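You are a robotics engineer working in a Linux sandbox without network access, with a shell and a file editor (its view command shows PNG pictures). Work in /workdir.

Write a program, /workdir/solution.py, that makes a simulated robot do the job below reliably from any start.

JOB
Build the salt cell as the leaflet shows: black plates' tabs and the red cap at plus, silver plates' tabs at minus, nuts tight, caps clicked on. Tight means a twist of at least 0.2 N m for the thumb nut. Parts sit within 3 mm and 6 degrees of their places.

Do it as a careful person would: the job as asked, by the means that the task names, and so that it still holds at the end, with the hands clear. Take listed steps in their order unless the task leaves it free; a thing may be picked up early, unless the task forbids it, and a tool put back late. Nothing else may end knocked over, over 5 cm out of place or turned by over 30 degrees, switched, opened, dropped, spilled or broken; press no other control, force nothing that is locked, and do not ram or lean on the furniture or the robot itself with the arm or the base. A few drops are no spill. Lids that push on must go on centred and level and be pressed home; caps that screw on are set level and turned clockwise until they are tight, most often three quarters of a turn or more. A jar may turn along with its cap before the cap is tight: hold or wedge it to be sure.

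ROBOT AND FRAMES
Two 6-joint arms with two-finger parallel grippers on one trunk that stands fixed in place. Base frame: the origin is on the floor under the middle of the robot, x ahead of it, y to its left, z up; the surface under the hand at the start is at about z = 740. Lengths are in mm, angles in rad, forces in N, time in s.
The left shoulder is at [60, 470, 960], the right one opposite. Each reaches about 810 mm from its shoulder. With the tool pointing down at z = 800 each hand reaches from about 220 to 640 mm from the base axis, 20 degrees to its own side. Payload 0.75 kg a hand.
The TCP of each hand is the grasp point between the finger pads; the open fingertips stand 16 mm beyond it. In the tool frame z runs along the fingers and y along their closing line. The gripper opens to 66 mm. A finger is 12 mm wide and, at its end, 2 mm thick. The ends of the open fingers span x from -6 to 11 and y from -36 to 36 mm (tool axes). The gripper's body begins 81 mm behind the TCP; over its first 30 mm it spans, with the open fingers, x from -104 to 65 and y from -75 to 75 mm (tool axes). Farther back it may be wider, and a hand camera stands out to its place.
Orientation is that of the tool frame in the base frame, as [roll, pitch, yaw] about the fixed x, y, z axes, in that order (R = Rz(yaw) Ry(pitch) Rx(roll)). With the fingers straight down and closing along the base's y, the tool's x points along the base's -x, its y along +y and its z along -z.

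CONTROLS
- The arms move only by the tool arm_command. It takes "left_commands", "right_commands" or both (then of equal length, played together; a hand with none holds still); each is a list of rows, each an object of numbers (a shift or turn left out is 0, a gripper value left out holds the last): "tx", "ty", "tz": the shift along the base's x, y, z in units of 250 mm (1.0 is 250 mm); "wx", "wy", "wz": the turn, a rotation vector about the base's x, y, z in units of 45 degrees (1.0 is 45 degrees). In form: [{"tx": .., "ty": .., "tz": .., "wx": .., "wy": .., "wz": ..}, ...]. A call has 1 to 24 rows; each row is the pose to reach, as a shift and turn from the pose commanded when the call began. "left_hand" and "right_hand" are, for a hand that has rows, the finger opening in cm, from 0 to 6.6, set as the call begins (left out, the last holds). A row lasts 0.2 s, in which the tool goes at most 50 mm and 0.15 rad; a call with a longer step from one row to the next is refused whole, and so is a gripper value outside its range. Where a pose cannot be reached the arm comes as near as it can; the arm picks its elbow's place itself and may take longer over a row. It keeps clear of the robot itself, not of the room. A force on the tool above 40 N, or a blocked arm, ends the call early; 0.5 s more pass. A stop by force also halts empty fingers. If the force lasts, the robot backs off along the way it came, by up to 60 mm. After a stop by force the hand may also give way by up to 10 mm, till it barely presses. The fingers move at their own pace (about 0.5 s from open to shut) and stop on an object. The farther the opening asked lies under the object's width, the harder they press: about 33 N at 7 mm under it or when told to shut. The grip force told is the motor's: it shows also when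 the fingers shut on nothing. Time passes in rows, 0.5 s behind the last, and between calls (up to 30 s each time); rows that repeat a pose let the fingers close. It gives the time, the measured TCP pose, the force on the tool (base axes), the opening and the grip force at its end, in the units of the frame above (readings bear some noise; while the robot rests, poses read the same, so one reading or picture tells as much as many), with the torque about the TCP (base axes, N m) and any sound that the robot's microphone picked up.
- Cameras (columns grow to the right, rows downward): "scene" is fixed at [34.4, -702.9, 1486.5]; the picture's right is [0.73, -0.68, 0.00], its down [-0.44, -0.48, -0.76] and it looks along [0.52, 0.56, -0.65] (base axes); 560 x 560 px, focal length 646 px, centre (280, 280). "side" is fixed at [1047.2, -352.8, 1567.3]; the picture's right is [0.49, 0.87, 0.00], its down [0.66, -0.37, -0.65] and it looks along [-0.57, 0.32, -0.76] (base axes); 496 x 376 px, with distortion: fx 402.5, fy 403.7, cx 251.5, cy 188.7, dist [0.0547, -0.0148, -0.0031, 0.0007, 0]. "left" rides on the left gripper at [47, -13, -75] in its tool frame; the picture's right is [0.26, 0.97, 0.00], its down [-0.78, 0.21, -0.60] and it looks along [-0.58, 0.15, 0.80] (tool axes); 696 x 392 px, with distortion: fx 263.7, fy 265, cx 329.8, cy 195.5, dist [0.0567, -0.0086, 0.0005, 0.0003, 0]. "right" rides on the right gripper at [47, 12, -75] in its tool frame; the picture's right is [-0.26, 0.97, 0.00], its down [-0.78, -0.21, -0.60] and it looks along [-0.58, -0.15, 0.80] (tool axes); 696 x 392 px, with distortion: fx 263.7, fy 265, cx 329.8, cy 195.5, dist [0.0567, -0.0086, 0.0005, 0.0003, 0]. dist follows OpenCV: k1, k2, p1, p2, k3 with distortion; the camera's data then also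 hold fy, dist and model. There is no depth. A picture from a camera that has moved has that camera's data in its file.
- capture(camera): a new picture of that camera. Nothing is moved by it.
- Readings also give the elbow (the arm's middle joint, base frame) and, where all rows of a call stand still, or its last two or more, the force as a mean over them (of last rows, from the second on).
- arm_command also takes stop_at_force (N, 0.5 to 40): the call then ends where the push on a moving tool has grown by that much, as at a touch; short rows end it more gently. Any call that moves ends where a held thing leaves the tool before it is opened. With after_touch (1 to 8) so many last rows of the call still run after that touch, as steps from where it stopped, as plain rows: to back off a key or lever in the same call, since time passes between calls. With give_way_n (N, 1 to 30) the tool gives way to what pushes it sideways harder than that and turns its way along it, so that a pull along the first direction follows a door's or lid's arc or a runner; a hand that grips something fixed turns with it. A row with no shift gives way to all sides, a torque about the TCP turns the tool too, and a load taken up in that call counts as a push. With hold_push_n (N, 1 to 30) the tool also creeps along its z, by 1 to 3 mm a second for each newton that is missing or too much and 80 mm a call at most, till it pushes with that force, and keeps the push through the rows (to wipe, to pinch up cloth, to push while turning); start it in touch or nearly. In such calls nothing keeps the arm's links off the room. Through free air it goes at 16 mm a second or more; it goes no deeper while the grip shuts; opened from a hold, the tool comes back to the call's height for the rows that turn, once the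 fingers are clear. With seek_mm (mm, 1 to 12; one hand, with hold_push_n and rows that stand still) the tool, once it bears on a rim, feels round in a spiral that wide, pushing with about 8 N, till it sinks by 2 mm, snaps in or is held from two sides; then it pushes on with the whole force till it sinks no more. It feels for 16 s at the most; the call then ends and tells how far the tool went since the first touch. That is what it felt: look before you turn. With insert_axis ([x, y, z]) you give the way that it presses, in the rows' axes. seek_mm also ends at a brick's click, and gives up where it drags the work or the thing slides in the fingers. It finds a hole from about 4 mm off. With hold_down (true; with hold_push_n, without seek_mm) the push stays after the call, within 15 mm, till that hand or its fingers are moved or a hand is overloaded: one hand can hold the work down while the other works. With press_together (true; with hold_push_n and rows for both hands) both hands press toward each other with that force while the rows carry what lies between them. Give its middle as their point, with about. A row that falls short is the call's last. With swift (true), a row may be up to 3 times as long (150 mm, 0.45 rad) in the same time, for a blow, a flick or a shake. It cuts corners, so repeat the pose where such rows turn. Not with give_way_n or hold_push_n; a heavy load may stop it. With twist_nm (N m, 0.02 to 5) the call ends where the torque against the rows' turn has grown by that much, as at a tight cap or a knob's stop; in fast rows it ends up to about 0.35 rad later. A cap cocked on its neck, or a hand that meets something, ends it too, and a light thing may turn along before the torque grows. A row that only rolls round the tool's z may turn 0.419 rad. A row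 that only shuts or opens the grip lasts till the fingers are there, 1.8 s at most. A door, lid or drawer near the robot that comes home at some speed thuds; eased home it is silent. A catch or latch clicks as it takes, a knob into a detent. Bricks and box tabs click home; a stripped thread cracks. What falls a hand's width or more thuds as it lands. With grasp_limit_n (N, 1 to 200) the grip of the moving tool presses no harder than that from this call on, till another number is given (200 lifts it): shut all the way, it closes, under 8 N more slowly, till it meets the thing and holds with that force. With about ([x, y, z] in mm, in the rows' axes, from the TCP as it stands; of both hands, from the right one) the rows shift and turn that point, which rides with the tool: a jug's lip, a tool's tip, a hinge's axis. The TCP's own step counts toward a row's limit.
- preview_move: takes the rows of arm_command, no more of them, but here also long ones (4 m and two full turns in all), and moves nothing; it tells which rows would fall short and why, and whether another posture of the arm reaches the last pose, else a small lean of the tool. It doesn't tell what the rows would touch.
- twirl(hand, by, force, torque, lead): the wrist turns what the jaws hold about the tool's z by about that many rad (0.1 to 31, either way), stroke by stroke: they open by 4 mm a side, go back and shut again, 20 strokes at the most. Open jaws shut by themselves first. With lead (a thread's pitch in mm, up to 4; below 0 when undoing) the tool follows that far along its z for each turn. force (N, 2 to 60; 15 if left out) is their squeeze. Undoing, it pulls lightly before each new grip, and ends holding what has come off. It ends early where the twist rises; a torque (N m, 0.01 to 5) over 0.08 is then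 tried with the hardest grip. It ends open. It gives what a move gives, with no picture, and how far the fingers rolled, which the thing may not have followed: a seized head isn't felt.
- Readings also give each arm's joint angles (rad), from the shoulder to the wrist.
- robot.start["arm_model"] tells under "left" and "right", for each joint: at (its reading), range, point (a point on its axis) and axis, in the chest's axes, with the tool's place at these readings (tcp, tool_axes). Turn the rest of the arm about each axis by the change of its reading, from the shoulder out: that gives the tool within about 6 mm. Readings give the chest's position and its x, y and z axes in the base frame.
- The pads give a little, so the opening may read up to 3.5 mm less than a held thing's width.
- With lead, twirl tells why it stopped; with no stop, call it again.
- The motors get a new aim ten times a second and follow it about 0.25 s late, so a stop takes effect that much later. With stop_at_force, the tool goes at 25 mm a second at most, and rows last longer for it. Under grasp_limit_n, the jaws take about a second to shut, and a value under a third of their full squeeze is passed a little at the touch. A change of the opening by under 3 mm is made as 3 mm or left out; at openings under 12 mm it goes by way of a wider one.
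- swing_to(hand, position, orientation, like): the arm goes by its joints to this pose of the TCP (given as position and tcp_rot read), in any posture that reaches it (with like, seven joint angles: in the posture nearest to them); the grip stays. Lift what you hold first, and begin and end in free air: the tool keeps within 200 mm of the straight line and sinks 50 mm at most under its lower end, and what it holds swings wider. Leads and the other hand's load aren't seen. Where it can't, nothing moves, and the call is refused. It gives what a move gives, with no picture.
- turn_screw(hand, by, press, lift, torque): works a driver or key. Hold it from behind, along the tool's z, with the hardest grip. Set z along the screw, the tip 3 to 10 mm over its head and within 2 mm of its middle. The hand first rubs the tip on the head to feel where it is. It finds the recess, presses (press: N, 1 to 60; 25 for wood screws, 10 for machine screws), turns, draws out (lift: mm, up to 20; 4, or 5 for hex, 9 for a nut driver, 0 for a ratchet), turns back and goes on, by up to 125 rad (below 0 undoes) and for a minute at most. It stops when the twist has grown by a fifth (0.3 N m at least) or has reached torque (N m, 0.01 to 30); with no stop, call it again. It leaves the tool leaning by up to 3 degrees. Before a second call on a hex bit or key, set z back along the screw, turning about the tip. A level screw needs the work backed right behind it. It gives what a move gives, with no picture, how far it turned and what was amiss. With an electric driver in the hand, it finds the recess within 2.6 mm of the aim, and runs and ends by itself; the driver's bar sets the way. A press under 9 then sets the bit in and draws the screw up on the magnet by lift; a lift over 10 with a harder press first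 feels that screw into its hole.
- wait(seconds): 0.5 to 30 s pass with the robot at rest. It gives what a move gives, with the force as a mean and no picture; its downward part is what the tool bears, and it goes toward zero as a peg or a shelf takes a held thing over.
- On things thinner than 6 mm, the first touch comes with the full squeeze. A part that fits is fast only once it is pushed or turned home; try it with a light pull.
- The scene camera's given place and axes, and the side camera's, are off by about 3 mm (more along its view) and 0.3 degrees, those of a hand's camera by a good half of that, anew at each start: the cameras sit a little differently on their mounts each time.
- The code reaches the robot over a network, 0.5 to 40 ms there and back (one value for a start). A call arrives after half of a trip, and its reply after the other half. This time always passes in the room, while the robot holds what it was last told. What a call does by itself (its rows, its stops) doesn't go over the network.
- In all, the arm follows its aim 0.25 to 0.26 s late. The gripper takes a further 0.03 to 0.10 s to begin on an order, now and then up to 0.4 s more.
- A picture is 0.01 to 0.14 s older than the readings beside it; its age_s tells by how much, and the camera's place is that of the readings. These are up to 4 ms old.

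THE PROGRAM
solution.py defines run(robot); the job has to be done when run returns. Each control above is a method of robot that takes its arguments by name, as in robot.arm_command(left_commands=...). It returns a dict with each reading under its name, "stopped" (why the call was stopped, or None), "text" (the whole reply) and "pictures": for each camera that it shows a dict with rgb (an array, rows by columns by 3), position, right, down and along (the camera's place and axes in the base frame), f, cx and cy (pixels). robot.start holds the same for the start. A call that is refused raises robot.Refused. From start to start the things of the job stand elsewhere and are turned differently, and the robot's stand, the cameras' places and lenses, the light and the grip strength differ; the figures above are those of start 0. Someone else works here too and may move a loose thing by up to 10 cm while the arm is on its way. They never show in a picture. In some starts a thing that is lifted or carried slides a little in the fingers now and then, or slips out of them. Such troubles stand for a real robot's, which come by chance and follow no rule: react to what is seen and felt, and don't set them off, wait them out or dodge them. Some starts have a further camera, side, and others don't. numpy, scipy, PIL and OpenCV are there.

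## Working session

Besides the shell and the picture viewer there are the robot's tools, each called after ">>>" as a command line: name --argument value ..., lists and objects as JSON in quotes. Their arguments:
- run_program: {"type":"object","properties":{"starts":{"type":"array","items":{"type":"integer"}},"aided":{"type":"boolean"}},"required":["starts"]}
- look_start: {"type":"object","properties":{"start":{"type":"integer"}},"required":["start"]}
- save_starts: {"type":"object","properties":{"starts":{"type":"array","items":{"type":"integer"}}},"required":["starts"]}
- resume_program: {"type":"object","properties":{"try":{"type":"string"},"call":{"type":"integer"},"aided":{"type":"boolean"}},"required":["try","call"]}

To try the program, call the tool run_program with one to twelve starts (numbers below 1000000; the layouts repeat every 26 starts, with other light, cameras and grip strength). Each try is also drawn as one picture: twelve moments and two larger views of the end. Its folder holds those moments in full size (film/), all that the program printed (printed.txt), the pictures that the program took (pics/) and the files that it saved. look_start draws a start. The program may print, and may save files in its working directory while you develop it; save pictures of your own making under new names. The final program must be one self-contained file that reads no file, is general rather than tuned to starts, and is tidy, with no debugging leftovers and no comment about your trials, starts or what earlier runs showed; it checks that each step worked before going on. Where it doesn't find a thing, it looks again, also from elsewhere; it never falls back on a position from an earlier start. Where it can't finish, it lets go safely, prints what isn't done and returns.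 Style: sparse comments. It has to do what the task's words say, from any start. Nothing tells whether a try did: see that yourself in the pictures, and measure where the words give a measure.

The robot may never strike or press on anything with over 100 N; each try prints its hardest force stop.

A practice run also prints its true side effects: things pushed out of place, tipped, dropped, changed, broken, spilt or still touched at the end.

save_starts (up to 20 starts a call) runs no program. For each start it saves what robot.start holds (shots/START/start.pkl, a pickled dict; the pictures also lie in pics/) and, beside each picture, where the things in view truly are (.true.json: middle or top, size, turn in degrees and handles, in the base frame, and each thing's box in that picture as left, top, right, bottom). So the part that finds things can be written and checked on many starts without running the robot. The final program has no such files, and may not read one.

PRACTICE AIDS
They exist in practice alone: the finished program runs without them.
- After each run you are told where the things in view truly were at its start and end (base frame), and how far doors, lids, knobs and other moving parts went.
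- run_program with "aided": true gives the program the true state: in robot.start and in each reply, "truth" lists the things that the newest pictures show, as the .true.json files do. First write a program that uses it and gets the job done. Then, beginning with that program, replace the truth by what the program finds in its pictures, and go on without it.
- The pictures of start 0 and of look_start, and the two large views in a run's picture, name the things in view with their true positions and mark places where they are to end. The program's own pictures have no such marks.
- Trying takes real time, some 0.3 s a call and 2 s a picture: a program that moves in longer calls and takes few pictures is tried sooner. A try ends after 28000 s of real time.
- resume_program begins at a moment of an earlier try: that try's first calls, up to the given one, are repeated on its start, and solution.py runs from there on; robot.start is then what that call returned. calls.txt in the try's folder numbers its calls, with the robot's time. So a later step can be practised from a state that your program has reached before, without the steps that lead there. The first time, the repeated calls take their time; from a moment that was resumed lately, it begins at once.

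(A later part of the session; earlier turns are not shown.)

```bash
cd /workdir/dev; wc -l src/*.py; cat src/a_geo.py src/b_shape.py src/c_view.py
```

```text
   94 src/a_geo.py
  180 src/b_shape.py
  220 src/c_view.py
  119 src/d_world.py
  208 src/e_arm.py
  173 src/e_arm2.py
  222 src/f_find.py
  132 src/g_plan.py
  230 src/h_task.py
  230 src/i_build.py
 1808 total
"""Builds the salt cell with two soft arms, guided by model fits in the hand cameras' pictures.

Lengths are in mm, poses are 4x4 matrices in the base frame, twists are (shift, turn).
"""
from collections import namedtuple
from contextlib import suppress
from functools import cache
from itertools import product

import cv2
import numpy as np
from numpy.linalg import inv, norm
from scipy.spatial.transform import Rotation

TABLE = 740.0
DEG = np.pi / 180
UP = np.array([0.0, 0.0, 1.0])
TWIST_SCALE = np.array([1, 1, 1, 100, 100, 100])  # weighs a turn by what it does 100 mm away


class Trouble(Exception):
    """A step that did not work out."""


class Lost(Trouble):
    """A part is not where it was thought to be."""

    def __init__(self, part, how):
        super().__init__(f'the {part.kind} {how}')
        self.part = part


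# ---------------------------------------------------------------- geometry

def rot_x(a):
    c, s = np.cos(a), np.sin(a)
    return np.array([[1, 0, 0], [0, c, -s], [0, s, c]])


def rot_y(a):
    c, s = np.cos(a), np.sin(a)
    return np.array([[c, 0, s], [0, 1, 0], [-s, 0, c]])


def rot_z(a):
    c, s = np.cos(a), np.sin(a)
    return np.array([[c, -s, 0], [s, c, 0], [0, 0, 1]])


def rot_of(vector):
    return cv2.Rodrigues(np.array(vector, float))[0]


def vector_of(R):
    return Rotation.from_matrix(R).as_rotvec()


def frame(p=(0, 0, 0), R=np.eye(3)):
    T = np.eye(4)
    T[:3, :3], T[:3, 3] = R, p
    return T


def carry(T, points):
    return np.asarray(points, float) @ T[:3, :3].T + T[:3, 3]


def shifted(T, by):
    return frame(T[:3, 3] + by, T[:3, :3])


def twisted(T, twist):
    return frame(T[:3, 3] + twist[:3], rot_of(twist[3:]) @ T[:3, :3])


def twist_between(A, B):
    return np.r_[B[:3, 3] - A[:3, 3], vector_of(B[:3, :3] @ A[:3, :3].T)]


def heading(v):
    return np.arctan2(v[1], v[0])


def wrapped(a, period=2 * np.pi):
    return (a + period / 2) % period - period / 2


def unit(v):
    return v / (norm(v, axis=-1, keepdims=True) + 1e-12)


def spread(shift, turn):
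    """Covariance of a twist from standard deviations in mm and degrees."""
    return np.diag(np.r_[np.ones(3) * shift, np.ones(3) * turn * DEG] ** 2 + 1e-12)


# ---------------------------------------------------------------- shapes

# Red minus green, blue minus green and log brightness, relative to the table's colour; then their spreads.
COLOURS = {
    'wood': (0.22, -0.24, -0.15, 0.09, 0.10, 0.40),
    'teal': (-0.50, 0.17, -0.35, 0.18, 0.10, 0.50),
    'white': (-0.03, 0.07, 0.25, 0.05, 0.07, 0.22),
    'rod': (-0.03, 0.05, 0.10, 0.08, 0.08, 0.30),
    'brass': (0.12, -0.52, -0.35, 0.16, 0.22, 0.50),
    'black': (-0.04, 0.11, -0.90, 0.10, 0.12, 0.40),
    'silver': (-0.08, 0.14, 0.05, 0.04, 0.05, 0.30),
    'blue': (-0.41, 0.53, -0.05, 0.16, 0.18, 0.45),
    'yellow': (0.14, -0.58, -0.05, 0.10, 0.22, 0.40),
    'red': (0.85, 0.02, -0.45, 0.30, 0.12, 0.45),
    'jet': (-0.04, 0.09, -1.30, 0.09, 0.09, 0.30),
}
MATERIALS = list(COLOURS)
PALETTE = np.array([COLOURS[m] for m in MATERIALS])


class Solid:
    """An upright box or cylinder, with upright holes (x, y, radius). Only `edges` are looked for."""

    def __init__(self, material, x, y, z, rounded=False, holes=(), edges='top side'):
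        self.material = MATERIALS.index(material)
        self.lo, self.hi = np.array([x, y, z], float).T
        self.rounded, self.holes, self.edges = rounded, holes, edges
        self.middle = (self.lo + self.hi) / 2
        self.radius = (self.hi[0] - self.lo[0]) / 2

    def hit(self, origin, rays):
        """Distance along each ray to this solid, infinite for a miss."""
        with np.errstate(divide='ignore', invalid='ignore'):
            a, b = (self.lo - origin) / rays, (self.hi - origin) / rays
            near, far = np.minimum(a, b), np.maximum(a, b)
            enter, leave = near.max(1), far.min(1)
            if self.rounded:
                first, last = self._circle(origin, rays, self.middle[:2], self.radius)
                enter, leave = np.maximum(near[:, 2], first), np.minimum(far[:, 2], last)
            for x, y, radius in self.holes:
                first, last = self._circle(origin, rays, (x, y), radius)
                enter = np.where((first < enter) & (enter < last), last, enter)
            return np.where((enter < leave) & (enter > 0), enter, np.inf)

    def distance(self, points):
        """How far each point lies outside this solid; below zero inside it."""
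        beyond = abs(points - self.middle) - (self.hi - self.middle)
        if self.rounded:
            beyond = np.stack([norm((points - self.middle)[..., :2], axis=-1) - self.radius, beyond[..., 2]], -1)
        return norm(np.maximum(beyond, 0), axis=-1) + np.minimum(beyond.max(-1), 0)

    @staticmethod
    def _circle(origin, rays, centre, radius):
        o, d = origin[:2] - centre, rays[:, :2]
        a, b = (d * d).sum(1), d @ o
        root = np.sqrt(b * b - a * (o @ o - radius ** 2))
        return (-b - root) / a, (-b + root) / a

    def outline(self, eye):
        """Rows of point, tangent and a direction that leads off the face, for the edges seen from `eye`."""
        rows = []

        def line(a, b, out):
            count = int(max(2, min(norm(b - a) / 2, 30)))
            for k in (np.arange(count) + 0.5) / count:
                rows.append(np.r_[a + (b - a) * (0.06 + 0.88 * k), unit(b - a), out])

        def circle(x, y, z, radius, sign, count, axial=0):
            for a in np.arange(count) * 2 * np.pi / count:
                c, s = np.cos(a), np.sin(a)
                rows.append([x + radius * c, y + radius * s, z, -s, c, 0, sign * c, sign * s, axial])

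        above = eye[2] > self.middle[2]
        z0, z1 = (self.lo[2], self.hi[2]) if above else (self.hi[2], self.lo[2])
        if 'top' in self.edges:
            for x, y, radius in self.holes:
                circle(x, y, z1, radius, -1, 20)
        if self.rounded:
            if 'top' in self.edges:
                circle(*self.middle[:2], z1, self.radius, 1, int(12 + 3 * self.radius))
            for name, z, axial in (('mouth', self.lo[2], -1), ('crown', self.hi[2], 1)):
                if name in self.edges:
                    circle(*self.middle[:2], z, self.radius, 1, int(12 + 3 * self.radius), axial)
            away = eye[:2] - self.middle[:2]
            if 'side' in self.edges and norm(away) > self.radius:
                for sign in (-1, 1):
                    out = rot_z(heading(away) + sign * np.arccos(self.radius / norm(away)))[:, 0]
                    foot = np.r_[self.middle[:2], 0] + out * self.radius
                    line(foot + z0 * UP, foot + z1 * UP, out)
        else:
            corners = np.array([[x, y, 0] for x, y in zip(
                (self.lo[0], self.hi[0], self.hi[0], self.lo[0]), (self.lo[1], self.lo[1], self.hi[1], self.hi[1]))])
            for a, b in zip(corners, np.roll(corners, -1, 0)):
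                out = np.cross(unit(b - a), UP)
                facing = out @ (eye - a) > 0
                if 'top' in self.edges and not (facing and 'foot' in self.edges):
                    line(a + z1 * UP, b + z1 * UP, out)
                elif facing and 'foot' in self.edges:
                    line(a + z0 * UP, b + z0 * UP, np.sign(z0 - z1) * UP)
        return np.array(rows, float).reshape(-1, 9)


def box(material, x, y, z, **more):
    return Solid(material, x, y, z, **more)


def cylinder(material, x, y, radius, z, **more):
    return Solid(material, (x - radius, x + radius), (y - radius, y + radius), z, rounded=True, **more)


def plate(material, side):
    return [box(material, (-24.9, 24.9), (-65, 64.9), (0, 2), holes=[(0, -40, 3.7), (0, 40, 3.7)], edges='top foot'),
            box(material, sorted((side * 11.2, side * 24.9)), (60, 86.8), (0, 2), edges='top foot')]


def cap(material):
    return [cylinder(material, 0, 0, CAP_RADIUS, (0, 16.2), edges='side mouth'),
            cylinder(material, 0, 0, 7.5, (16.2, 17.5), edges='side'),
            cylinder(material, 0, 0, 6.5, (17.5, 18.8), edges='side'),
            cylinder(material, 0, 0, 5.4, (18.8, CAP_LENGTH), edges='side crown')]


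# Each frame stands on the thing's underside. The cell's y leads from between the rods to its head, its x to plus.
SIDES = (-1, 1)
ROD_Y, ROD_TOP, BOSS_TOP = 40, 90, 28
POST_X, POST_Y, POST_TOP, HEAD_TOP = 21, 121, 71, 58
CAP_RADIUS, CAP_LENGTH = 8, 20.1
RACK_TOP, RACK_PITCH = 14, 80
SHAPES = {
    'jig': [box('wood', (-59.9, 59.9), (-94.5, 159.8), (0, 8), edges='top foot'),
            box('wood', (-11, 11), (-116.4, 181.7), (0, 8), edges='top foot'),
            box('wood', (-20, 20), (-79, -71), (8, 18), edges=''),
            *[box('wood', sorted((s * 25, s * 33)), (-67, -37), (8, 18), edges='') for s in SIDES],
            *[box('wood', sorted((s * 40, s * 48)), (96, 128), (8, 18), edges='') for s in SIDES]],
    'cell': [box('teal', (-23.9, 23.9), (-70, 95), (8, 19.2), edges='top foot'),
             box('teal', (-38.9, 38.9), (91.4, 133.2), (8, HEAD_TOP), edges='top'),
             *[box('white', sorted((s * 12.8, s * 29.2)), (93.6, 110), (HEAD_TOP, HEAD_TOP + 0.1)) for s in SIDES],
             *[cylinder('brass', s * POST_X, POST_Y, 2.9, (HEAD_TOP, POST_TOP)) for s in SIDES],
             *[cylinder('teal', 0, s * ROD_Y, 9, (19.2, BOSS_TOP), edges='') for s in SIDES],
             *[cylinder('rod', 0, s * ROD_Y, 3.05, (BOSS_TOP, ROD_TOP - 0.8)) for s in SIDES]],
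    'black plate': plate('black', 1),
    'silver plate': plate('silver', -1),
    'bar': [box('blue', (-14, 14), (-60, 60), (0, 8), holes=[(0, -40, 3.6), (0, 40, 3.6)], edges='top foot')],
    'ring': [cylinder('white', 0, 0, 9.0, (0, 8), holes=[(0, 0, 3.5)], edges='top')],
    'nut': [cylinder('yellow', 0, 0, 13, (0, 15), holes=[(0, 0, 3.1)], edges='top')],
    'red cap': cap('red'),
    'black cap': cap('jet'),
    'site': [box('wood', (-42, 42), (-200, 95), (-1, 1), edges='')],
    'rack': [box('wood', (-117, 117), (-56, 56), (0, 5), edges=''),
             *[box('wood', (-117, 117), sorted((s * 48, s * 56)), (0, RACK_TOP - 0.1), edges='') for s in SIDES]],
}

# How many there are, the width between the pads, the opening to come down with, the pinched spot, that spot's height over
# the fingertips, how freely it turns in the grip about its own axes, and the turn (degrees) that leaves it the same.
Part = namedtuple('Part', 'count width opening spot bite play symmetry')
PARTS = {
    'black plate': Part(3, 50, 66, (0, -33, 1), 4.3, (1, 0.5, 0.5), 360),
    'silver plate': Part(2, 50, 66, (0, -33, 1), 4.3, (1, 0.5, 0.5), 360),
    'bar': Part(1, 28, 46, (0, -33, 4), 4.0, (1, 0.5, 0.5), 180),
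    'ring': Part(8, 17, 34, (0, 0, 4), 3.7, (0.3, 0.1, 0), 12),
    'nut': Part(2, 24, 42, (0, 0, 9), 5.5, (0.3, 0.1, 0), 12),
    'red cap': Part(1, 16, 34, (0, 0, 11), 5.5, (1, 0.3, 0), 12),
    'black cap': Part(1, 16, 34, (0, 0, 11), 5.5, (1, 0.3, 0), 12),
}


def resting(kind, x, y, yaw, level):
    if 'cap' in kind:
        R = rot_z(yaw) @ rot_x(-np.pi / 2)
        return frame(np.array([x, y, level + CAP_RADIUS]) - R[:, 2] * CAP_LENGTH / 2, R)
    return frame((x, y, level), rot_z(yaw))


def lying(kind, shift, turn):
    """The doubt, in its own axes, about a thing that rests on a level face."""
    if 'cap' in kind:
        return spread([shift, 0.1, shift], [0.1, turn, 0])
    return spread([shift, shift, 0.1], [0.05, 0.05, turn * (kind not in ('ring', 'nut'))])


# ---------------------------------------------------------------- pictures

# One finger in the tool frame, y counted outward from its pad: the tip, the waist and the knuckle.
FINGER_TIP = np.array([[-2.3, 0.2, 16], [7.9, 0.2, 16], [7.5, 2.1, 16], [-2.3, 2.1, 16]])
FINGER_WAIST = np.array([[-17.8, 4.3, -30], [17.2, 4.3, -30], [17.2, 21.2, -30], [-17.8, 21.2, -30]])
FINGER_KNUCKLE = np.array([[17, 2, -30], [20, 22, -32], [25, 42, -48], [29, 2, -48], [29, 42, -62],
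                           [-26, 4, -62], [-26, 42, -62], [-18, 4, -30]])
RIMMED = [MATERIALS.index('white'), MATERIALS.index('yellow')]  # these show a rim even against their own flank


def colour_features(rgb):
    light = rgb.mean(-1) + 0.15
    return np.stack([(rgb[..., 0] - rgb[..., 1]) / light, (rgb[..., 2] - rgb[..., 1]) / light,
                     np.log(np.maximum(light, 0.05) / 1.15)], -1)


def strangeness(features, material):
    """How many spreads a colour lies from a material's."""
    row = PALETTE[MATERIALS.index(material) if isinstance(material, str) else material]
    return norm((features - row[..., :3]) / row[..., 3:], axis=-1)


class View:
    """A picture taken from the pose `camera`. A hand's view also has the camera's mount and the opening."""

    def __init__(self, picture, camera, mount=None, opening=None):
        self.rgb = np.asarray(picture['rgb'], np.float32)
        self.focal = np.array([picture['f'], picture.get('fy', picture['f'])], float)
        self.centre = np.array([picture['cx'], picture['cy']], float)
        self.lens = np.array(picture.get('dist', np.zeros(5)), float)
        self.camera = camera
        self.image = None
        self.free = np.zeros(self.rgb.shape[:2], np.uint8)
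        self.free[3:-3, 3:-3] = 1
        if mount is not None:
            self.mask_fingers(mount, opening)

    def pixels(self, points, camera=None):
        p = carry(inv(self.camera if camera is None else camera), points)
        x, y = np.moveaxis(np.clip(p[..., :2] / np.maximum(p[..., 2:], 1), -1.9, 1.9), -1, 0)
        k1, k2, p1, p2, k3 = self.lens
        r2 = x * x + y * y
        scale = 1 + r2 * (k1 + r2 * (k2 + r2 * k3))
        bent = [x * scale + 2 * p1 * x * y + p2 * (r2 + 2 * x * x), y * scale + p1 * (r2 + 2 * y * y) + 2 * p2 * x * y]
        return np.where(p[..., 2:] > 5, np.stack(bent, -1) * self.focal + self.centre, -99)

    def rays(self, pixels):
        flat = (np.asarray(pixels, float).reshape(-1, 1, 2) - self.centre) / self.focal
        flat = cv2.undistortPoints(flat, np.eye(3), self.lens)[:, 0]
        return unit(np.c_[flat, np.ones(len(flat))] @ self.camera[:3, :3].T)

    def ground(self, pixels, z):
        rays, eye = self.rays(pixels), self.camera[:3, 3]
        return eye + rays * ((z - eye[2]) / np.minimum(rays[:, 2], -1e-3))[:, None]

    def mask_fingers(self, mount, opening):
        for side in SIDES:
            for part in (np.r_[FINGER_TIP, FINGER_WAIST], FINGER_KNUCKLE):
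                points = (part + [0, opening / 2, 0]) * [1, side, 1]
                p = carry(inv(mount), points)
                hull = cv2.convexHull((p[:, :2] / np.maximum(p[:, 2:], 4)).astype(np.float32))[:, 0]
                rim = np.concatenate([np.linspace(a, b, 30) for a, b in zip(hull, np.roll(hull, -1, 0))])
                rim = np.round(self.pixels(np.c_[rim, np.ones(len(rim))] * 50, np.eye(4))).astype(np.int32)
                cv2.fillPoly(self.free, [rim], 0)
                cv2.polylines(self.free, [rim], True, 0, 5)

    @staticmethod
    def sample(image, pixels, interpolation=cv2.INTER_LINEAR):
        flat = np.asarray(pixels, np.float32).reshape(-1, 2)
        grid = np.pad(flat, ((0, -len(flat) % 512 or 512), (0, 0))).reshape(-1, 512, 2)
        values = cv2.remap(image, grid[..., 0].copy(), grid[..., 1].copy(), interpolation)
        return values.reshape(-1, *image.shape[2:])[:len(flat)].reshape(np.shape(pixels)[:-1] + image.shape[2:])

    def visible(self, pixels):
        return self.sample(self.free, pixels, cv2.INTER_NEAREST) > 0

    def covers(self, points, camera=None):
        """Whether each point is in view and near enough for a small part to be told."""
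        camera = self.camera if camera is None else camera
        return self.visible(self.pixels(points, camera)) & (norm(points - camera[:3, 3], axis=-1) < 430)

    def oddness(self, points, material):
        """How many spreads the colour at a good third of these points lies from a material's."""
        pixels = self.pixels(points)
        odd = strangeness(colour_features(self.sample(self.image, pixels)), material)[self.visible(pixels)]
        return np.percentile(odd, 35) if len(odd) else np.inf

    def shows(self, solids, pose):
        spots = np.concatenate([np.linspace(solid.lo, solid.hi, 5) for solid in solids])
        return self.visible(self.pixels(carry(pose, spots))).any()

    def table_colour(self):
        x, y = np.meshgrid(np.arange(270, 720, 6.0), np.arange(-600, 450, 6.0))
        pixels = self.pixels(np.stack([x, y, np.full_like(x, TABLE)], -1).reshape(-1, 3))
        seen = self.sample(self.rgb, pixels[self.visible(pixels)])
        seen = seen[(np.ptp(seen, axis=1) < 0.3 * seen.mean(1)) & (seen.mean(1) > 70)]
        return np.percentile(seen, 60, axis=0) if len(seen) > 200 else None

    def balance(self, white):
        self.image = (self.rgb / white).astype(np.float32)

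    def cast(self, bodies, rays):
        """Distance and material of what each ray meets first. A body is a pair of solids and their pose."""
        depth, material = np.full(len(rays), np.inf), np.full(len(rays), -1)
        for solids, pose in bodies:
            origin, local = carry(inv(pose), self.camera[:3, 3]), rays @ pose[:3, :3]
            for solid in solids:
                distance = solid.hit(origin, local)
                nearer = distance < depth
                depth[nearer], material[nearer] = distance[nearer], solid.material
        return depth, material

    def model_edges(self, bodies, masked=True):
        """The bodies' edges that should show: point, pixel, outward normal, pixels per mm, material, body."""
        eye = self.camera[:3, 3]
        rows = [np.zeros((0, 11))]
        for index, (solids, pose) in enumerate(bodies):
            R = pose[:3, :3]
            for solid in solids:
                o = solid.outline(carry(inv(pose), eye))
                rows.append(np.c_[carry(pose, o[:, :3]), o[:, 3:6] @ R.T, o[:, 6:] @ R.T,
                                  np.tile([solid.material, index], (len(o), 1))])
        rows = np.concatenate(rows)
        rows = rows[self.visible(self.pixels(rows[:, :3])) | (not masked)]
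        points, tangents, outward = rows[:, :3], rows[:, 3:6], rows[:, 6:9]
        material, owner = rows[:, 9].astype(int), rows[:, 10].astype(int)
        pixels = self.pixels(points)
        slopes = np.stack([(self.pixels(points + step) - pixels) * 20 for step in np.eye(3) / 20], -1)
        normals = unit(np.einsum('nij,nj->ni', slopes, tangents))[:, ::-1] * [1, -1]
        gain = np.einsum('ni,nij->nj', normals, slopes)
        sign = np.sign((gain * outward).sum(1))[:, None]
        normals, gain = normals * sign, gain * sign
        keep = np.ones(len(rows), bool)
        if len(rows):
            distance = norm(points - eye, axis=1)
            depth, inside = self.cast(bodies, self.rays(pixels - 1.2 * normals))
            behind, outside = self.cast(bodies, self.rays(pixels + 1.2 * normals))
            keep = (inside == material) & (abs(depth - distance) < 4) & (behind > distance - 2.5)
            keep &= (outside != material) | np.isin(material, RIMMED) & (behind < distance + 6)
        return [a[keep] for a in (points, pixels, normals, gain, material, owner)]

    def picture_edges(self, pixels, normals, material, reach):
        """The three best steps in colour along each normal: their offsets in pixels and their weights."""
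        steps = np.arange(-int(reach.max()) - 2.5, int(reach.max()) + 2.6, 0.5)
        line = pixels[:, None] + steps[:, None] * normals[:, None]
        along = (normals[:, ::-1] * [1, -1])[:, None]
        rgb = sum(self.sample(self.image, line + k * along) for k in (-1, 0, 1)) / 3
        free = self.visible(line)
        change = rgb[:, 2:] - rgb[:, :-2]
        change = (change[:, 2:] + 2 * change[:, 1:-1] + change[:, :-2])[:, 2:-2] / 4
        grey = change.mean(-1, keepdims=True)
        size = norm(grey + 2 * (change - grey), axis=-1)
        before, at, after = size[:, :-2], size[:, 1:-1], size[:, 2:]
        offsets = steps[5:-5] + 0.25 * np.clip((after - before) / (2 * at - before - after + 1e-6), -1, 1)
        odd = strangeness(colour_features(rgb), material[:, None])
        inner, outer = odd[:, 1:-9], odd[:, 9:-1]
        weight = (at >= before) & (at > after) & (abs(offsets) < reach[:, None]) & free[:, 1:-9] & free[:, 9:-1]
        weight = weight * at ** 2 / (at ** 2 + 0.07 ** 2) / (1 + (inner / 3) ** 4) / (1 + np.exp(np.clip(2 * (inner - outer), -9, 9)))
        best = np.argsort(-weight, axis=1)[:, :3]
        return np.take_along_axis(offsets, best, 1), np.take_along_axis(weight, best, 1)

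    def fit(self, bodies, basis, guess=0):
        """Lays the bodies' edges on the picture's.

        basis[0] turns standard normal unknowns into the camera's twist, basis[1:] into the bodies'.
        Gives the unknowns, their covariance, and for each body its edges sought and found.
        """
        first = [self.camera] + [pose for _, pose in bodies]
        ones = np.eye(basis.shape[2])
        total, belief, information = np.zeros(len(ones)) + guess, ones, 0 * ones
        sought = found = np.zeros(len(bodies))
        for number in range(3):
            poses = [twisted(pose, twist) for pose, twist in zip(first, basis @ total)]
            self.camera = poses[0]
            points, pixels, normals, gain, material, owner = self.model_edges(
                [(solids, pose) for (solids, _), pose in zip(bodies, poses[1:])])
            if len(points) < 6:
                break
            J = -np.c_[gain, np.cross(points - poses[0][:3, 3], gain)] @ basis[0]
            for index in np.unique(owner):
                own = owner == index
                J[own] += np.c_[gain[own], np.cross(points[own] - poses[index + 1][:3, 3], gain[own])] @ basis[index + 1]
            scatter = np.sqrt(((J @ belief) * J).sum(1))
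            reach = np.clip(2.5 * scatter + 2, 3, 30)
            offsets, weights = self.picture_edges(pixels, normals, material, reach)
            step, information, agreed = agree(J, offsets, weights, total, belief, reach)
            total = total + step
            belief = inv(ones + information / (30 if number == 0 else 1))
            sought, found = np.bincount(owner, minlength=len(bodies)), np.bincount(owner, agreed, len(bodies))
        self.camera = first[0]
        return total, inv(ones + information), sought, found


def agree(J, offsets, weights, total, belief, reach):
    """The step that most edge candidates agree on, the information they give, and each edge's support."""
    def support(steps, width):
        miss = offsets - (steps @ J.T)[..., None]
        return weights * np.exp(-0.5 * (miss / width) ** 2)

    def cost(steps, width):
        return ((total + steps) ** 2).sum(-1) / 2 - np.log(support(steps, width).max(-1) + 0.15).sum(-1) / 3

    starts = np.zeros((1, len(total)))
    if np.percentile(reach, 90) > 6:
        draws = np.random.default_rng(0).standard_normal((300, len(total))) @ np.linalg.cholesky(belief).T
        starts = np.r_[starts, draws[np.argsort(cost(draws, np.maximum(reach / 6, 1)[:, None]))[:4]]]
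    results = []
    for step in starts:
        for width in np.geomspace(np.maximum(reach / 4, 1.0), 0.6, 9):
            share = support(step, width[:, None])
            share = share / (share.sum(1, keepdims=True) + 0.08)
            trust = (share * weights).sum(1) / (1.5 * width) ** 2
            target = (share * offsets).sum(1) / (share.sum(1) + 1e-9)
            information = J.T @ (J * trust[:, None])
            step = np.linalg.solve(np.eye(len(total)) + information, J.T @ (trust * target) - total)
        results.append((cost(step, 0.8), step, information))
    _, step, information = min(results, key=lambda r: r[0])
    return step, information, np.minimum(support(step, 1.0).max(1) * 2.5, 1)
```

```bash
cd /workdir/dev; cat src/d_world.py
```

```text
# ---------------------------------------------------------------- what is known of the world

class Thing:
    """A part or a camera. `seat` is its pose on the hand or the cell that carries it, else in the base frame."""

    def __init__(self, kind, seat, carrier=None):
        self.kind, self.seat, self.carrier = kind, seat, carrier
        self.solids = SHAPES.get(kind, [])
        self.low = np.min([solid.lo for solid in self.solids] or [0 * UP], 0)
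        self.high = np.max([solid.hi for solid in self.solids] or [0 * UP], 0)
        self.corners = np.stack(np.meshgrid(*zip(self.low, self.high)), -1).reshape(-1, 3)
        self.slots = None
        self.sought, self.match = 0, 0.0

    @property
    def pose(self):
        return self.seat if self.carrier is None else self.carrier.pose @ self.seat

    @property
    def place(self):
        return self.pose[:3, 3]

    def slopes(self, size):
        """Its twist per unit of each of the world's unknowns."""
        if self.carrier is None:
            H, R = np.zeros((6, size)), np.eye(3)
        else:
            H, R = self.carrier.slopes(size), self.carrier.pose[:3, :3]
            H[:3] += np.cross(H[3:].T, R @ self.seat[:3, 3]).T
        H[:, self.slots] = np.kron(np.eye(2), R)
        return H

    def correct(self, change):
        self.seat = twisted(self.seat, change)


class World:
    """One Kalman filter over the arms' errors, the cameras' mounts and the parts' poses."""

    def __init__(self):
        self.members, self.things = [], []
        self.doubt = np.zeros((0, 0))

    @property
    def cell(self):
        return next((thing for thing in self.things if thing.kind == 'cell'), None)

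    def loose(self, kind):
        return [thing for thing in self.things if thing.kind == kind and thing.carrier is None]

    def enrol(self, member, doubt):
        member.slots = slice(len(self.doubt), len(self.doubt) + len(doubt))
        self.doubt = np.pad(self.doubt, (0, len(doubt)))
        self.members.append(member)
        self.reset(member.slots, doubt)
        return member

    def add(self, kind, pose, doubt, carrier=None):
        thing = self.enrol(Thing(kind, pose), doubt)
        self.put(thing, pose, doubt, carrier)
        self.things.append(thing)
        return thing

    def seeming(self, camera, place):
        """The twist, per unit of each unknown, that a camera's errors put into what it finds on a level face."""
        H, ray = camera.slopes(len(self.doubt)), place - camera.place
        shift = H[:3] + np.cross(H[3:].T, ray).T
        return np.r_[shift - np.outer(ray / ray[2], shift[2]), np.outer(UP, H[5])]

    def discover(self, kind, pose, doubt, camera):
        """Adds a thing whose pose shares the errors of the camera that found it."""
        thing = self.add(kind, pose, doubt)
        link = np.eye(len(self.doubt))
        link[thing.slots] += self.seeming(camera, thing.place)
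        self.doubt = link @ self.doubt @ link.T
        return thing

    def reset(self, slots, doubt, kept=0.0):
        self.doubt[slots] *= kept
        self.doubt[:, slots] *= kept
        self.doubt[slots, slots] += doubt

    def put(self, thing, pose, doubt, carrier=None):
        thing.seat, thing.carrier = pose if carrier is None else inv(carrier.pose) @ pose, carrier
        self.blur(thing, doubt, 0.0)

    def blur(self, thing, doubt, kept=1.0):
        """Adds a doubt that is given in the thing's own axes."""
        turn = np.kron(np.eye(2), thing.seat[:3, :3])
        self.reset(thing.slots, turn @ doubt @ turn.T, kept)

    def observe(self, camera, view, least=0.55, tries=1):
        """Fits the things in view, and learns from it if enough of their edges are found."""
        view.camera = camera.pose
        for thing in self.things:
            thing.sought, thing.match = 0, 0.0
            self.blur(thing, spread([0.03, 0.03, 0], [0, 0, 0.02]))
        seen = [thing for thing in self.things if view.shows(thing.solids, thing.pose)]
        if not seen:
            return False
        root = np.linalg.cholesky(self.doubt + 1e-12 * np.eye(len(self.doubt)))
        basis = np.array([member.slopes(len(root)) for member in (camera, *seen)]) @ root
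        _, size, axes = np.linalg.svd((basis * TWIST_SCALE[:, None]).reshape(-1, len(root)), full_matrices=False)
        axes = axes[size > 0.05].T
        for number in range(tries):
            guess = np.random.default_rng(number).standard_normal(axes.shape[1]) * min(number, 1.2)
            unknowns, left, sought, found = view.fit([(thing.solids, thing.pose) for thing in seen], basis @ axes, guess)
            for thing, count, share in zip(seen, sought, found / np.maximum(sought, 12)):
                thing.sought, thing.match = count, share
            if found.sum() >= max(least * sought.sum(), 15):
                gain = root @ axes
                self.doubt -= gain @ (np.eye(len(left)) - left) @ gain.T
                for member in self.members:
                    member.correct((gain @ unknowns)[member.slots])
                view.camera = camera.pose
                return True
        return False
```

```bash
cd /workdir/dev; cat src/e_arm.py src/e_arm2.py
```

```text
# ---------------------------------------------------------------- arms

ELBOW = np.array([59.55, 0, 300])
UPPER, FORE, HAND = norm(ELBOW), 300.0, 199.8
CRANK = np.arctan2(ELBOW[0], ELBOW[2])
JOINT_READINGS = [0, 1, 3, 4, 5, 6]
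JOINT_SIGNS = {'left': np.array([-1, 1, 1, -1, 1, -1]), 'right': np.ones(6)}
JOINT_LOW = np.array([-3.0, -1.7, 0.44, -2.95, 0.15, -3.02])
JOINT_HIGH = np.array([3.0, 1.195, 3.0, 2.95, 2.15, 3.02])
ROW_KEYS = ('tx', 'ty', 'tz', 'wx', 'wy', 'wz')
ROW_UNITS = np.array([250, 250, 250, 45 * DEG, 45 * DEG, 45 * DEG])


def forward(q):
    """The tool's pose from the shoulder, and its twist per unit of each joint."""
    R0 = rot_z(q[0])
    R1 = R0 @ rot_y(q[1])
    R2 = R1 @ rot_y(q[2])
    R3 = R2 @ rot_z(q[3])
    R5 = R3 @ rot_y(q[4]) @ rot_z(q[5])
    elbow = R1 @ ELBOW
    wrist = elbow + R2[:, 2] * FORE
    tcp = wrist + R5[:, 2] * HAND
    axes = np.array([UP, R0[:, 1], R0[:, 1], R2[:, 2], R3[:, 1], R5[:, 2]])
    levers = tcp - np.array([0 * UP, 0 * UP, elbow, wrist, wrist, wrist])
    return frame(tcp, R5), np.c_[np.cross(axes, levers), axes].T


def inverse(pose):
    """Joint angles for a pose from the shoulder; out of reach, the arm is stretched toward it."""
    wrist = pose[:3, 3] - pose[:3, 2] * HAND
    bend = np.arccos(np.clip((wrist @ wrist - UPPER ** 2 - FORE ** 2) / (2 * UPPER * FORE), -1, 1))
    lean = np.arctan2(norm(wrist[:2]), wrist[2]) - np.arctan2(FORE * np.sin(bend), UPPER + FORE * np.cos(bend))
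    return with_wrist([heading(wrist), lean - CRANK, bend + CRANK], pose[:3, :3])


def with_wrist(q, R):
    """The first three of these joints, and a wrist that gives the tool the axes R."""
    M = (rot_z(q[0]) @ rot_y(q[1] + q[2])).T @ R
    return np.array([*q[:3], np.arctan2(M[1, 2], M[0, 2]), np.arccos(np.clip(M[2, 2], -1, 1)), np.arctan2(M[2, 1], -M[2, 0])])


def reachable(q):
    return bool(np.all((JOINT_LOW < q) & (q < JOINT_HIGH)))


def loads(q):
    """A measure of the torque that the arm's weight puts on each joint."""
    elbow, wrist = UPPER * np.sin(q[1] + CRANK), FORE * np.sin(q[1] + q[2])
    across = np.cos(q[1] + q[2]) * np.cos(q[3]) * np.sin(q[4]) + np.sin(q[1] + q[2]) * np.cos(q[4])
    roll = -np.sin(q[1] + q[2]) * np.sin(q[3]) * np.sin(q[4])
    pitch = np.sin(q[1] + q[2]) * np.cos(q[3]) * np.cos(q[4]) + np.cos(q[1] + q[2]) * np.sin(q[4])
    return np.array([0, 3 * elbow + 2 * wrist + 100 * across, 2 * wrist + 100 * across, 100 * roll, 100 * pitch, 0]) / 300


def pointing(azimuth, tilt, roll=0.0):
    """Tool axes: fingers down, leaning by `tilt` toward `azimuth`. At a roll of pi the camera is on top."""
    return rot_z(azimuth) @ rot_y(np.pi - tilt) @ rot_z(roll)


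def between(A, B, count):
    twist = twist_between(A, B)
    return [twisted(A, twist * (k + 1) / count) for k in range(count)]


def pose_of_camera(picture):
    axes = np.array([picture['right'], picture['down'], picture['along']]).T
    return frame(picture['position'], Rotation.from_matrix(axes).as_matrix())


class Arm:
    """One arm, steered in joint space: its aim leads each joint by that joint's sag and friction."""

    SAG = np.array([0, -6.4, -2.7, -23, -20, 0]) * 1e-3
    FRICTION = np.array([2.7, 7, 6.5, 4.7, 4.7, 4.2]) * 1e-3
    FRICTION_PER_LOAD = np.array([0, 3.8, 0, 0, 0, 0]) * 1e-3
    STIFFNESS = np.array([43, 265, 227, 78, 37, 10.4]) * 1e3  # N mm per rad
    SLACK = np.array([0.5, 0.7, 0.7, 0.3, 0.3, 0.3]) * 1e-3
    # Errors of the readings: joint offsets, give under load, the shoulder's twist, and a passing twist of the tool.
    OFFSETS, GIVE, STAND, PASSING = slice(0, 6), slice(6, 12), slice(12, 18), slice(18, 24)
    ERROR_SIZES = np.r_[np.array([10, 10, 10, 40, 45, 50, 0, 1.5, 3, 6, 6, 0]) * 1e-3,
                        8, 6, 3, 0.005, 0.005, 0.002, 0.3, 0.3, 0.3, 0.0012, 0.0012, 0.0012]

    def __init__(self, robot, world, side):
        self.robot, self.world, self.side = robot, world, side
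        start = robot.start
        self.shoulder = np.add(start['chest position'], start['arm_model'][side]['point'][1])
        self.errors = np.zeros(24)
        self.slots = None
        world.enrol(self, np.diag(self.ERROR_SIZES ** 2))
        self.reply, self.q = start, self.joints(start)
        self.way = np.zeros(6)
        self.aim = self.aim_for(self.q, self.way)
        self.pose = self.tool(self.q)
        mount = inv(shifted(forward(self.q)[0], self.shoulder)) @ pose_of_camera(start['pictures'][side])
        self.camera = world.enrol(Thing(side, mount, self), spread(1.7, 0.2))
        self.sample_view = View(start['pictures'][side], self.camera.pose, mount, 66)
        self.white, self.heard = None, ''

    def joints(self, reply):
        """The joint readings, which are coarse, refined by the pose that is read beside them."""
        q = np.array(reply[self.side + '_joint angles'])[JOINT_READINGS] * JOINT_SIGNS[self.side]
        R = Rotation.from_euler('xyz', reply[self.side + '_tcp_rot']).as_matrix()
        T, J = forward(q)
        weight = np.array([0.007, 0.007, 0.007, 1, 1, 1])
        miss = twist_between(T, frame(reply[self.side + '_position'] - self.shoulder, R))
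        return q + np.linalg.lstsq(np.r_[J * weight[:, None], np.eye(6)], np.r_[miss * weight, np.zeros(6)])[0]

    @property
    def opening(self):
        return self.reply[self.side + '_gripper_width']

    def tool(self, q):
        """Where the tool truly is at these joint readings."""
        e = self.errors
        T = forward(q + e[self.OFFSETS] + e[self.GIVE] * loads(q))[0]
        return twisted(twisted(frame(self.shoulder), e[self.STAND]) @ T, e[self.PASSING])

    def solve(self, pose):
        """The joint readings at which the tool truly has this pose."""
        e = self.errors
        q = inverse(inv(twisted(frame(self.shoulder), e[self.STAND])) @ twisted(pose, -e[self.PASSING]))
        q = q - e[self.OFFSETS]
        return q - e[self.GIVE] * loads(q - e[self.GIVE] * loads(q))

    def slopes(self, size):
        T, J = forward(self.q + self.errors[self.OFFSETS])
        stand = np.eye(6)
        stand[:3, 3:] = np.cross(np.eye(3), T[:3, 3]).T
        H = np.zeros((6, size))
        H[:, self.slots] = np.c_[J, J * loads(self.q), stand, np.eye(6)]
        return H

    def correct(self, change):
        self.errors += change
        self.pose = self.tool(self.q)

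    def aim_for(self, q, way):
        load = loads(q)
        return q + self.SAG * load + way * (self.FRICTION + self.FRICTION_PER_LOAD * abs(load))

    def send(self, aims, opening=None, **options):
        """Plays joint aims as rows. Tells why the robot stopped, if it did."""
        rows = []
        for before, aim in zip([self.aim] + aims, aims):
            step = twist_between(forward(before)[0], forward(aim)[0])
            rows += list(np.linspace(before, aim, int(max(norm(step[:3]) / 47, norm(step[3:]) / 0.14)) + 2)[1:])
        if opening is not None:
            options[self.side + '_hand'] = float(np.clip(opening, 0, 66)) / 10
        for first in range(0, len(rows), 24):
            start = forward(self.aim)[0]
            commands = [dict(zip(ROW_KEYS, (twist_between(start, forward(aim)[0]) / ROW_UNITS).tolist()))
                        for aim in rows[first:first + 24]]
            try:
                self.reply = self.robot.arm_command(**{self.side + '_commands': commands}, **options)
            except self.robot.Refused as refusal:
                self.arrive()
                raise Trouble(str(refusal)) from refusal
            self.heard += self.reply.get('heard', '')
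            self.aim = rows[first:first + 24][-1]
            stopped = self.reply['stopped'] or next((key for key in self.reply if 'out of reach' in key), None)
            if stopped:
                return stopped
        return None

    def follow(self, path, opening=None, pause=0, touch=False, **options):
        """Leads the joints along a path, after `pause` rows for the fingers. Without a touch it learns from its miss."""
        aims, q, way = [self.aim] * pause, self.q, self.way
        for number, target in enumerate(path):
            moves = ((target - q) * way > 0) | (abs(target - q) > self.SLACK)
            way = np.where(moves, np.sign(target - q), way)
            if number == 0 and (way != self.way).any():
                aims.append(self.aim_for(q, way))
            q = np.where(moves, target, q)
            aims.append(self.aim_for(q, way))
        stopped = self.send(aims + aims[-1:], opening, **options)
        self.way = way
        self.arrive(stopped)
        if len(path) and not (stopped or touch):
            miss = norm(forward(q)[1] @ (self.q - q) * TWIST_SCALE)
            self.aim = self.aim + (self.q - q) * (0.2 if miss < 7 else 0.7)
        return stopped

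    def arrive(self, stopped=None):
        q = self.joints(self.reply)
        if stopped:
            self.aim, self.way = q, np.zeros(6)
        kept = np.exp(-norm(q - self.q) / 0.25)
        J = forward(q)[1] * np.minimum(0.4 * abs(q - self.q) + 1e-4, 0.2e-3)
        passing = slice(self.slots.start + self.PASSING.start, self.slots.stop)
        self.world.reset(passing, (1 - kept ** 2) * np.diag(self.ERROR_SIZES[self.PASSING] ** 2) + J @ J.T, kept)
        self.errors[self.PASSING] *= kept
        self.q, self.pose = q, self.tool(q)

    def line(self, start, end, step=25.0):
        twist = twist_between(start, end)
        count = int(max(norm(twist[:3]), 250 * norm(twist[3:])) / step) + 1
        return [self.solve(pose) for pose in between(start, end, count)]

    def capture(self):
        picture = self.robot.capture(camera=self.side)['pictures'][self.side]
        view = View(picture, self.camera.pose, self.camera.seat, self.opening)
        if self.white is None:
            self.white = view.table_colour()
        view.balance(self.white)
        return view


# ---------------------------------------------------------------- moving clear of things

def shell(x, y, z, step):
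    """Points on the faces of a box."""
    grid = np.stack(np.meshgrid(*[np.linspace(a, b, int((b - a) / step) + 2) for a, b in (x, y, z)], indexing='ij'), -1)
    skin = np.ones(grid.shape[:3], bool)
    skin[1:-1, 1:-1, 1:-1] = False
    return grid[skin]


HOUSING = np.concatenate([shell((-22, 22), (-74, 74), (-98, -72), 8), shell((-105, -30), (-23, 23), (-138, -90), 10),
                          shell((30, 63), (3, 21), (-92, -70), 9), shell((-30, 30), (-22, 22), (-140, -92), 10),
                          shell((-30, 30), (-32, 32), (-215, -140), 12)])
FINGER = np.concatenate([*np.linspace(FINGER_TIP, FINGER_WAIST, 11),
                         shell((-22, 22), (4, 25), (-48, -30), 8), shell((-29, 29), (2, 28), (-72, -48), 9)])
PLINTH = box('jet', (-300, 170), (-800, 800), (TABLE, 845))
LEAFLET_BEHIND, LEAFLET_SIDE, LEAFLET_LEAN = 125, 330, 0.25  # the room behind the cell that is left to the leaflet
HOVER = 32
HOME = (0, -0.1, 2.1, 0, 1.0)
Vantage = namedtuple('Vantage', 'cost hand pose')


def cost_of(choice):
    return choice.cost


class Hand(Arm):
    """An arm that plans its way among the known things."""

    @property
    def load(self):
        return next((thing for thing in self.world.things if thing.carrier is self), None)

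    def outer_points(self, poses, opening, load=None):
        """Points on the hand, and on a load, for each tool pose."""
        parts = [HOUSING * [1, -np.sign(self.shoulder[1]), 1]]
        parts += [(FINGER + [0, opening / 2, 0]) * [1, side, 1] for side in SIDES]
        if load is not None:
            parts += [carry(load.seat, shell(*zip(solid.lo, solid.hi), 9)) for solid in load.solids]
        poses = np.asarray(poses)
        return np.concatenate(parts) @ poses[:, :3, :3].transpose(0, 2, 1) + poses[:, None, :3, 3]

    def room(self, poses, opening, load=None, spare=()):
        """For each tool pose, the gap between the hand and the nearest thing, up to 25 mm."""
        points = self.outer_points(poses, opening, load)
        gaps = np.minimum(points[..., 2] - TABLE, PLINTH.distance(points))
        gaps[:, len(HOUSING):] += 10 * (load is None)  # fingers may come down to the table
        lowest, highest = points.min((0, 1)), points.max((0, 1))
        for thing in self.world.things:
            if not isinstance(thing.carrier, Arm) and thing not in spare:
                corners = carry(thing.pose, thing.corners)
                low, high = corners.min(0) - 28, corners.max(0) + 28
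                if np.all((low < highest) & (high > lowest)):
                    near = np.all((points > low) & (points < high), -1)
                    local = carry(inv(thing.pose), points[near])
                    gaps[near] = np.min([gaps[near]] + [solid.distance(local) for solid in thing.solids], 0)
        gaps[:, :len(HOUSING)] -= 3
        return np.minimum(gaps.min(1), 25)

    def strain(self, pose):
        """How awkward a tool pose is for the joints; infinite where they cannot take it."""
        q = self.solve(pose)
        over = [(1.2 - q[2]) / 0.2, (0.58 - q[4]) / 0.1, (abs(q[3]) - 2.0) / 0.4, (abs(q[5]) - 2.6) / 0.15, (q[1] - 1.0) / 0.1]
        return np.sum(np.maximum(over, 0) ** 2) if reachable(q) else np.inf

    def ascent(self, pose, height, pull):
        """Joint path from a pose: straight up at first, then on to a height, drawn in toward the shoulder."""
        inward = unit((self.shoulder - pose[:3, 3]) * [1, 1, 0])
        rise = max(height - pose[2, 3], 0)
        knee = shifted(pose, min(rise, 25) * UP)
        for more in range(0, 100, 5):
            top = shifted(pose, rise * UP + (pull + more) * inward)
            if self.solve(top)[2] > 0.7:
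                break
        return [self.solve(pose)] + self.line(pose, knee, 30)[:bool(rise)] + self.line(knee, top, 40)[:9 * (rise > 25 or pull + more > 0)]

    def crossings(self, a, b):
        """Joint paths from a to b. Those that keep a load level come first."""
        A, B = forward(a)[0], forward(b)[0]
        shift = norm((A - B)[:3, 3])
        if self.load:
            change = B[:3, :3] @ A[:3, :3].T
            yaw = np.arctan2(change[1, 0] - change[0, 1], change[0, 0] + change[1, 1])
            rest = vector_of(rot_z(-yaw) @ change)
            for turn in (yaw, yaw - np.copysign(2 * np.pi, yaw)):
                shares = np.linspace(0, 1, int(max(shift / 38, np.hypot(turn, norm(rest)) / 0.13)) + 2)
                yield [with_wrist(a + (b - a) * k, rot_z(turn * k) @ rot_of(rest * k) @ A[:3, :3]) for k in shares]
        yield list(np.linspace(a, b, int(max(shift / 42, abs(b - a).max() / 0.13)) + 2))

    def passes(self, path, opening, gap):
        path = np.array(path)
        if not reachable(path[1:-1]) or len(path) > 1 and abs(np.diff(path, axis=0)).max() > 0.6:
            return False
        poses = [self.tool(q) for q in np.r_[path, (path[1:] + path[:-1]) / 2]]
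        return self.room(poses, opening, self.load).min() >= gap

    def nears_leaflet(self, poses, opening, load=None):
        cell = self.world.cell
        if cell is None:
            return False
        x, y, z = (self.outer_points(poses, opening, load) - cell.place).T
        return np.any((abs(y) < LEAFLET_SIDE) & (x > LEAFLET_BEHIND + LEAFLET_LEAN * z))

    def route(self, goal, opening):
        """Joint path up, across and down to a pose, or None."""
        needed = np.minimum(self.room([self.pose, goal], opening, self.load) - 1.5, 6)
        for choice in range(3):
            for pull, height in [(pull, height) for pull in (0, 60, 130) for height in (0, 800, 835, 870, 910, 960)]:
                up, down = self.ascent(self.pose, height, pull), self.ascent(goal, height, pull)
                for across in list(self.crossings(up[-1], down[-1]))[choice:choice + 1]:
                    if (self.passes(across, opening, 16 if len(across) > 2 else min(needed))
                            and not self.nears_leaflet([self.tool(q) for q in across], opening, self.load)
                            and self.passes(up, opening, needed[0]) and self.passes(down, opening, needed[1])):
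                        return up[1:] + across[1:] + down[-2::-1]
        return None

    def move(self, path, opening=None, **options):
        """Follows a path and notices a load that is gone."""
        stopped = self.follow(path, opening, **options)
        load = self.load
        if load and opening is None and (self.opening < PARTS[load.kind].width - 7 or 'left the tool' in (stopped or '')):
            raise Lost(load, 'slipped out of the fingers')
        return stopped

    def go(self, pose, step=25.0, **options):
        path = self.line(self.pose, pose, step)
        if not reachable(np.array(path[-1])):
            raise Trouble('out of reach')
        return self.move(path, **options)

    def travel(self, goal, opening=None):
        for _ in range(3):
            path = self.route(goal, max(self.opening, opening or 0)) if reachable(self.solve(goal)) else None
            if path is None:
                raise Trouble('no clear way')
            if not self.move(path, opening):
                return
        raise Trouble('the arm is held up')

    def park(self):
        q = np.r_[HOME, self.q[5]]
        if abs(q - self.q).max() > 0.1:
            self.travel(self.tool(q))

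    def vantage(self, spot, roll, distance=300):
        """The cost and the pose of looking down on a spot as steeply as the arm allows."""
        options = []
        for tilt, more in product(range(0, 56, 7), (1, 1.3)):
            R = pointing(heading(spot - self.shoulder), tilt * DEG, roll)
            ray = R @ rot_y(-20 * DEG) @ UP
            pose = frame(spot - ray * distance * more - R @ self.camera.seat[:3, 3], R)
            cost = self.strain(pose) + 8 * ray[:2] @ ray[:2] + 5 * (more - 1)
            if cost < np.inf and (pose[2, 3] < TABLE + distance * 0.45 or pose[0, 3] < PLINTH.hi[0] + 50
                                  or self.nears_leaflet([pose], 66)):
                cost = np.inf
            options.append(Vantage(cost, self, pose))
        return min(options, key=cost_of)

    def grip(self, opening):
        self.follow([], opening, pause=2)

    def look(self):
        """Takes a picture and learns from it. A load that has slid in the fingers is sought more widely."""
        view, load = self.capture(), self.load
        if load:
            self.world.blur(load, spread(0.25, np.multiply(0.4, PARTS[load.kind].play)))
        self.world.observe(self.camera, view)
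        if load and load.match < 0.6:
            self.world.blur(load, spread(3, np.multiply(5, PARTS[load.kind].play)))
            self.world.observe(self.camera, view)
        return view
```

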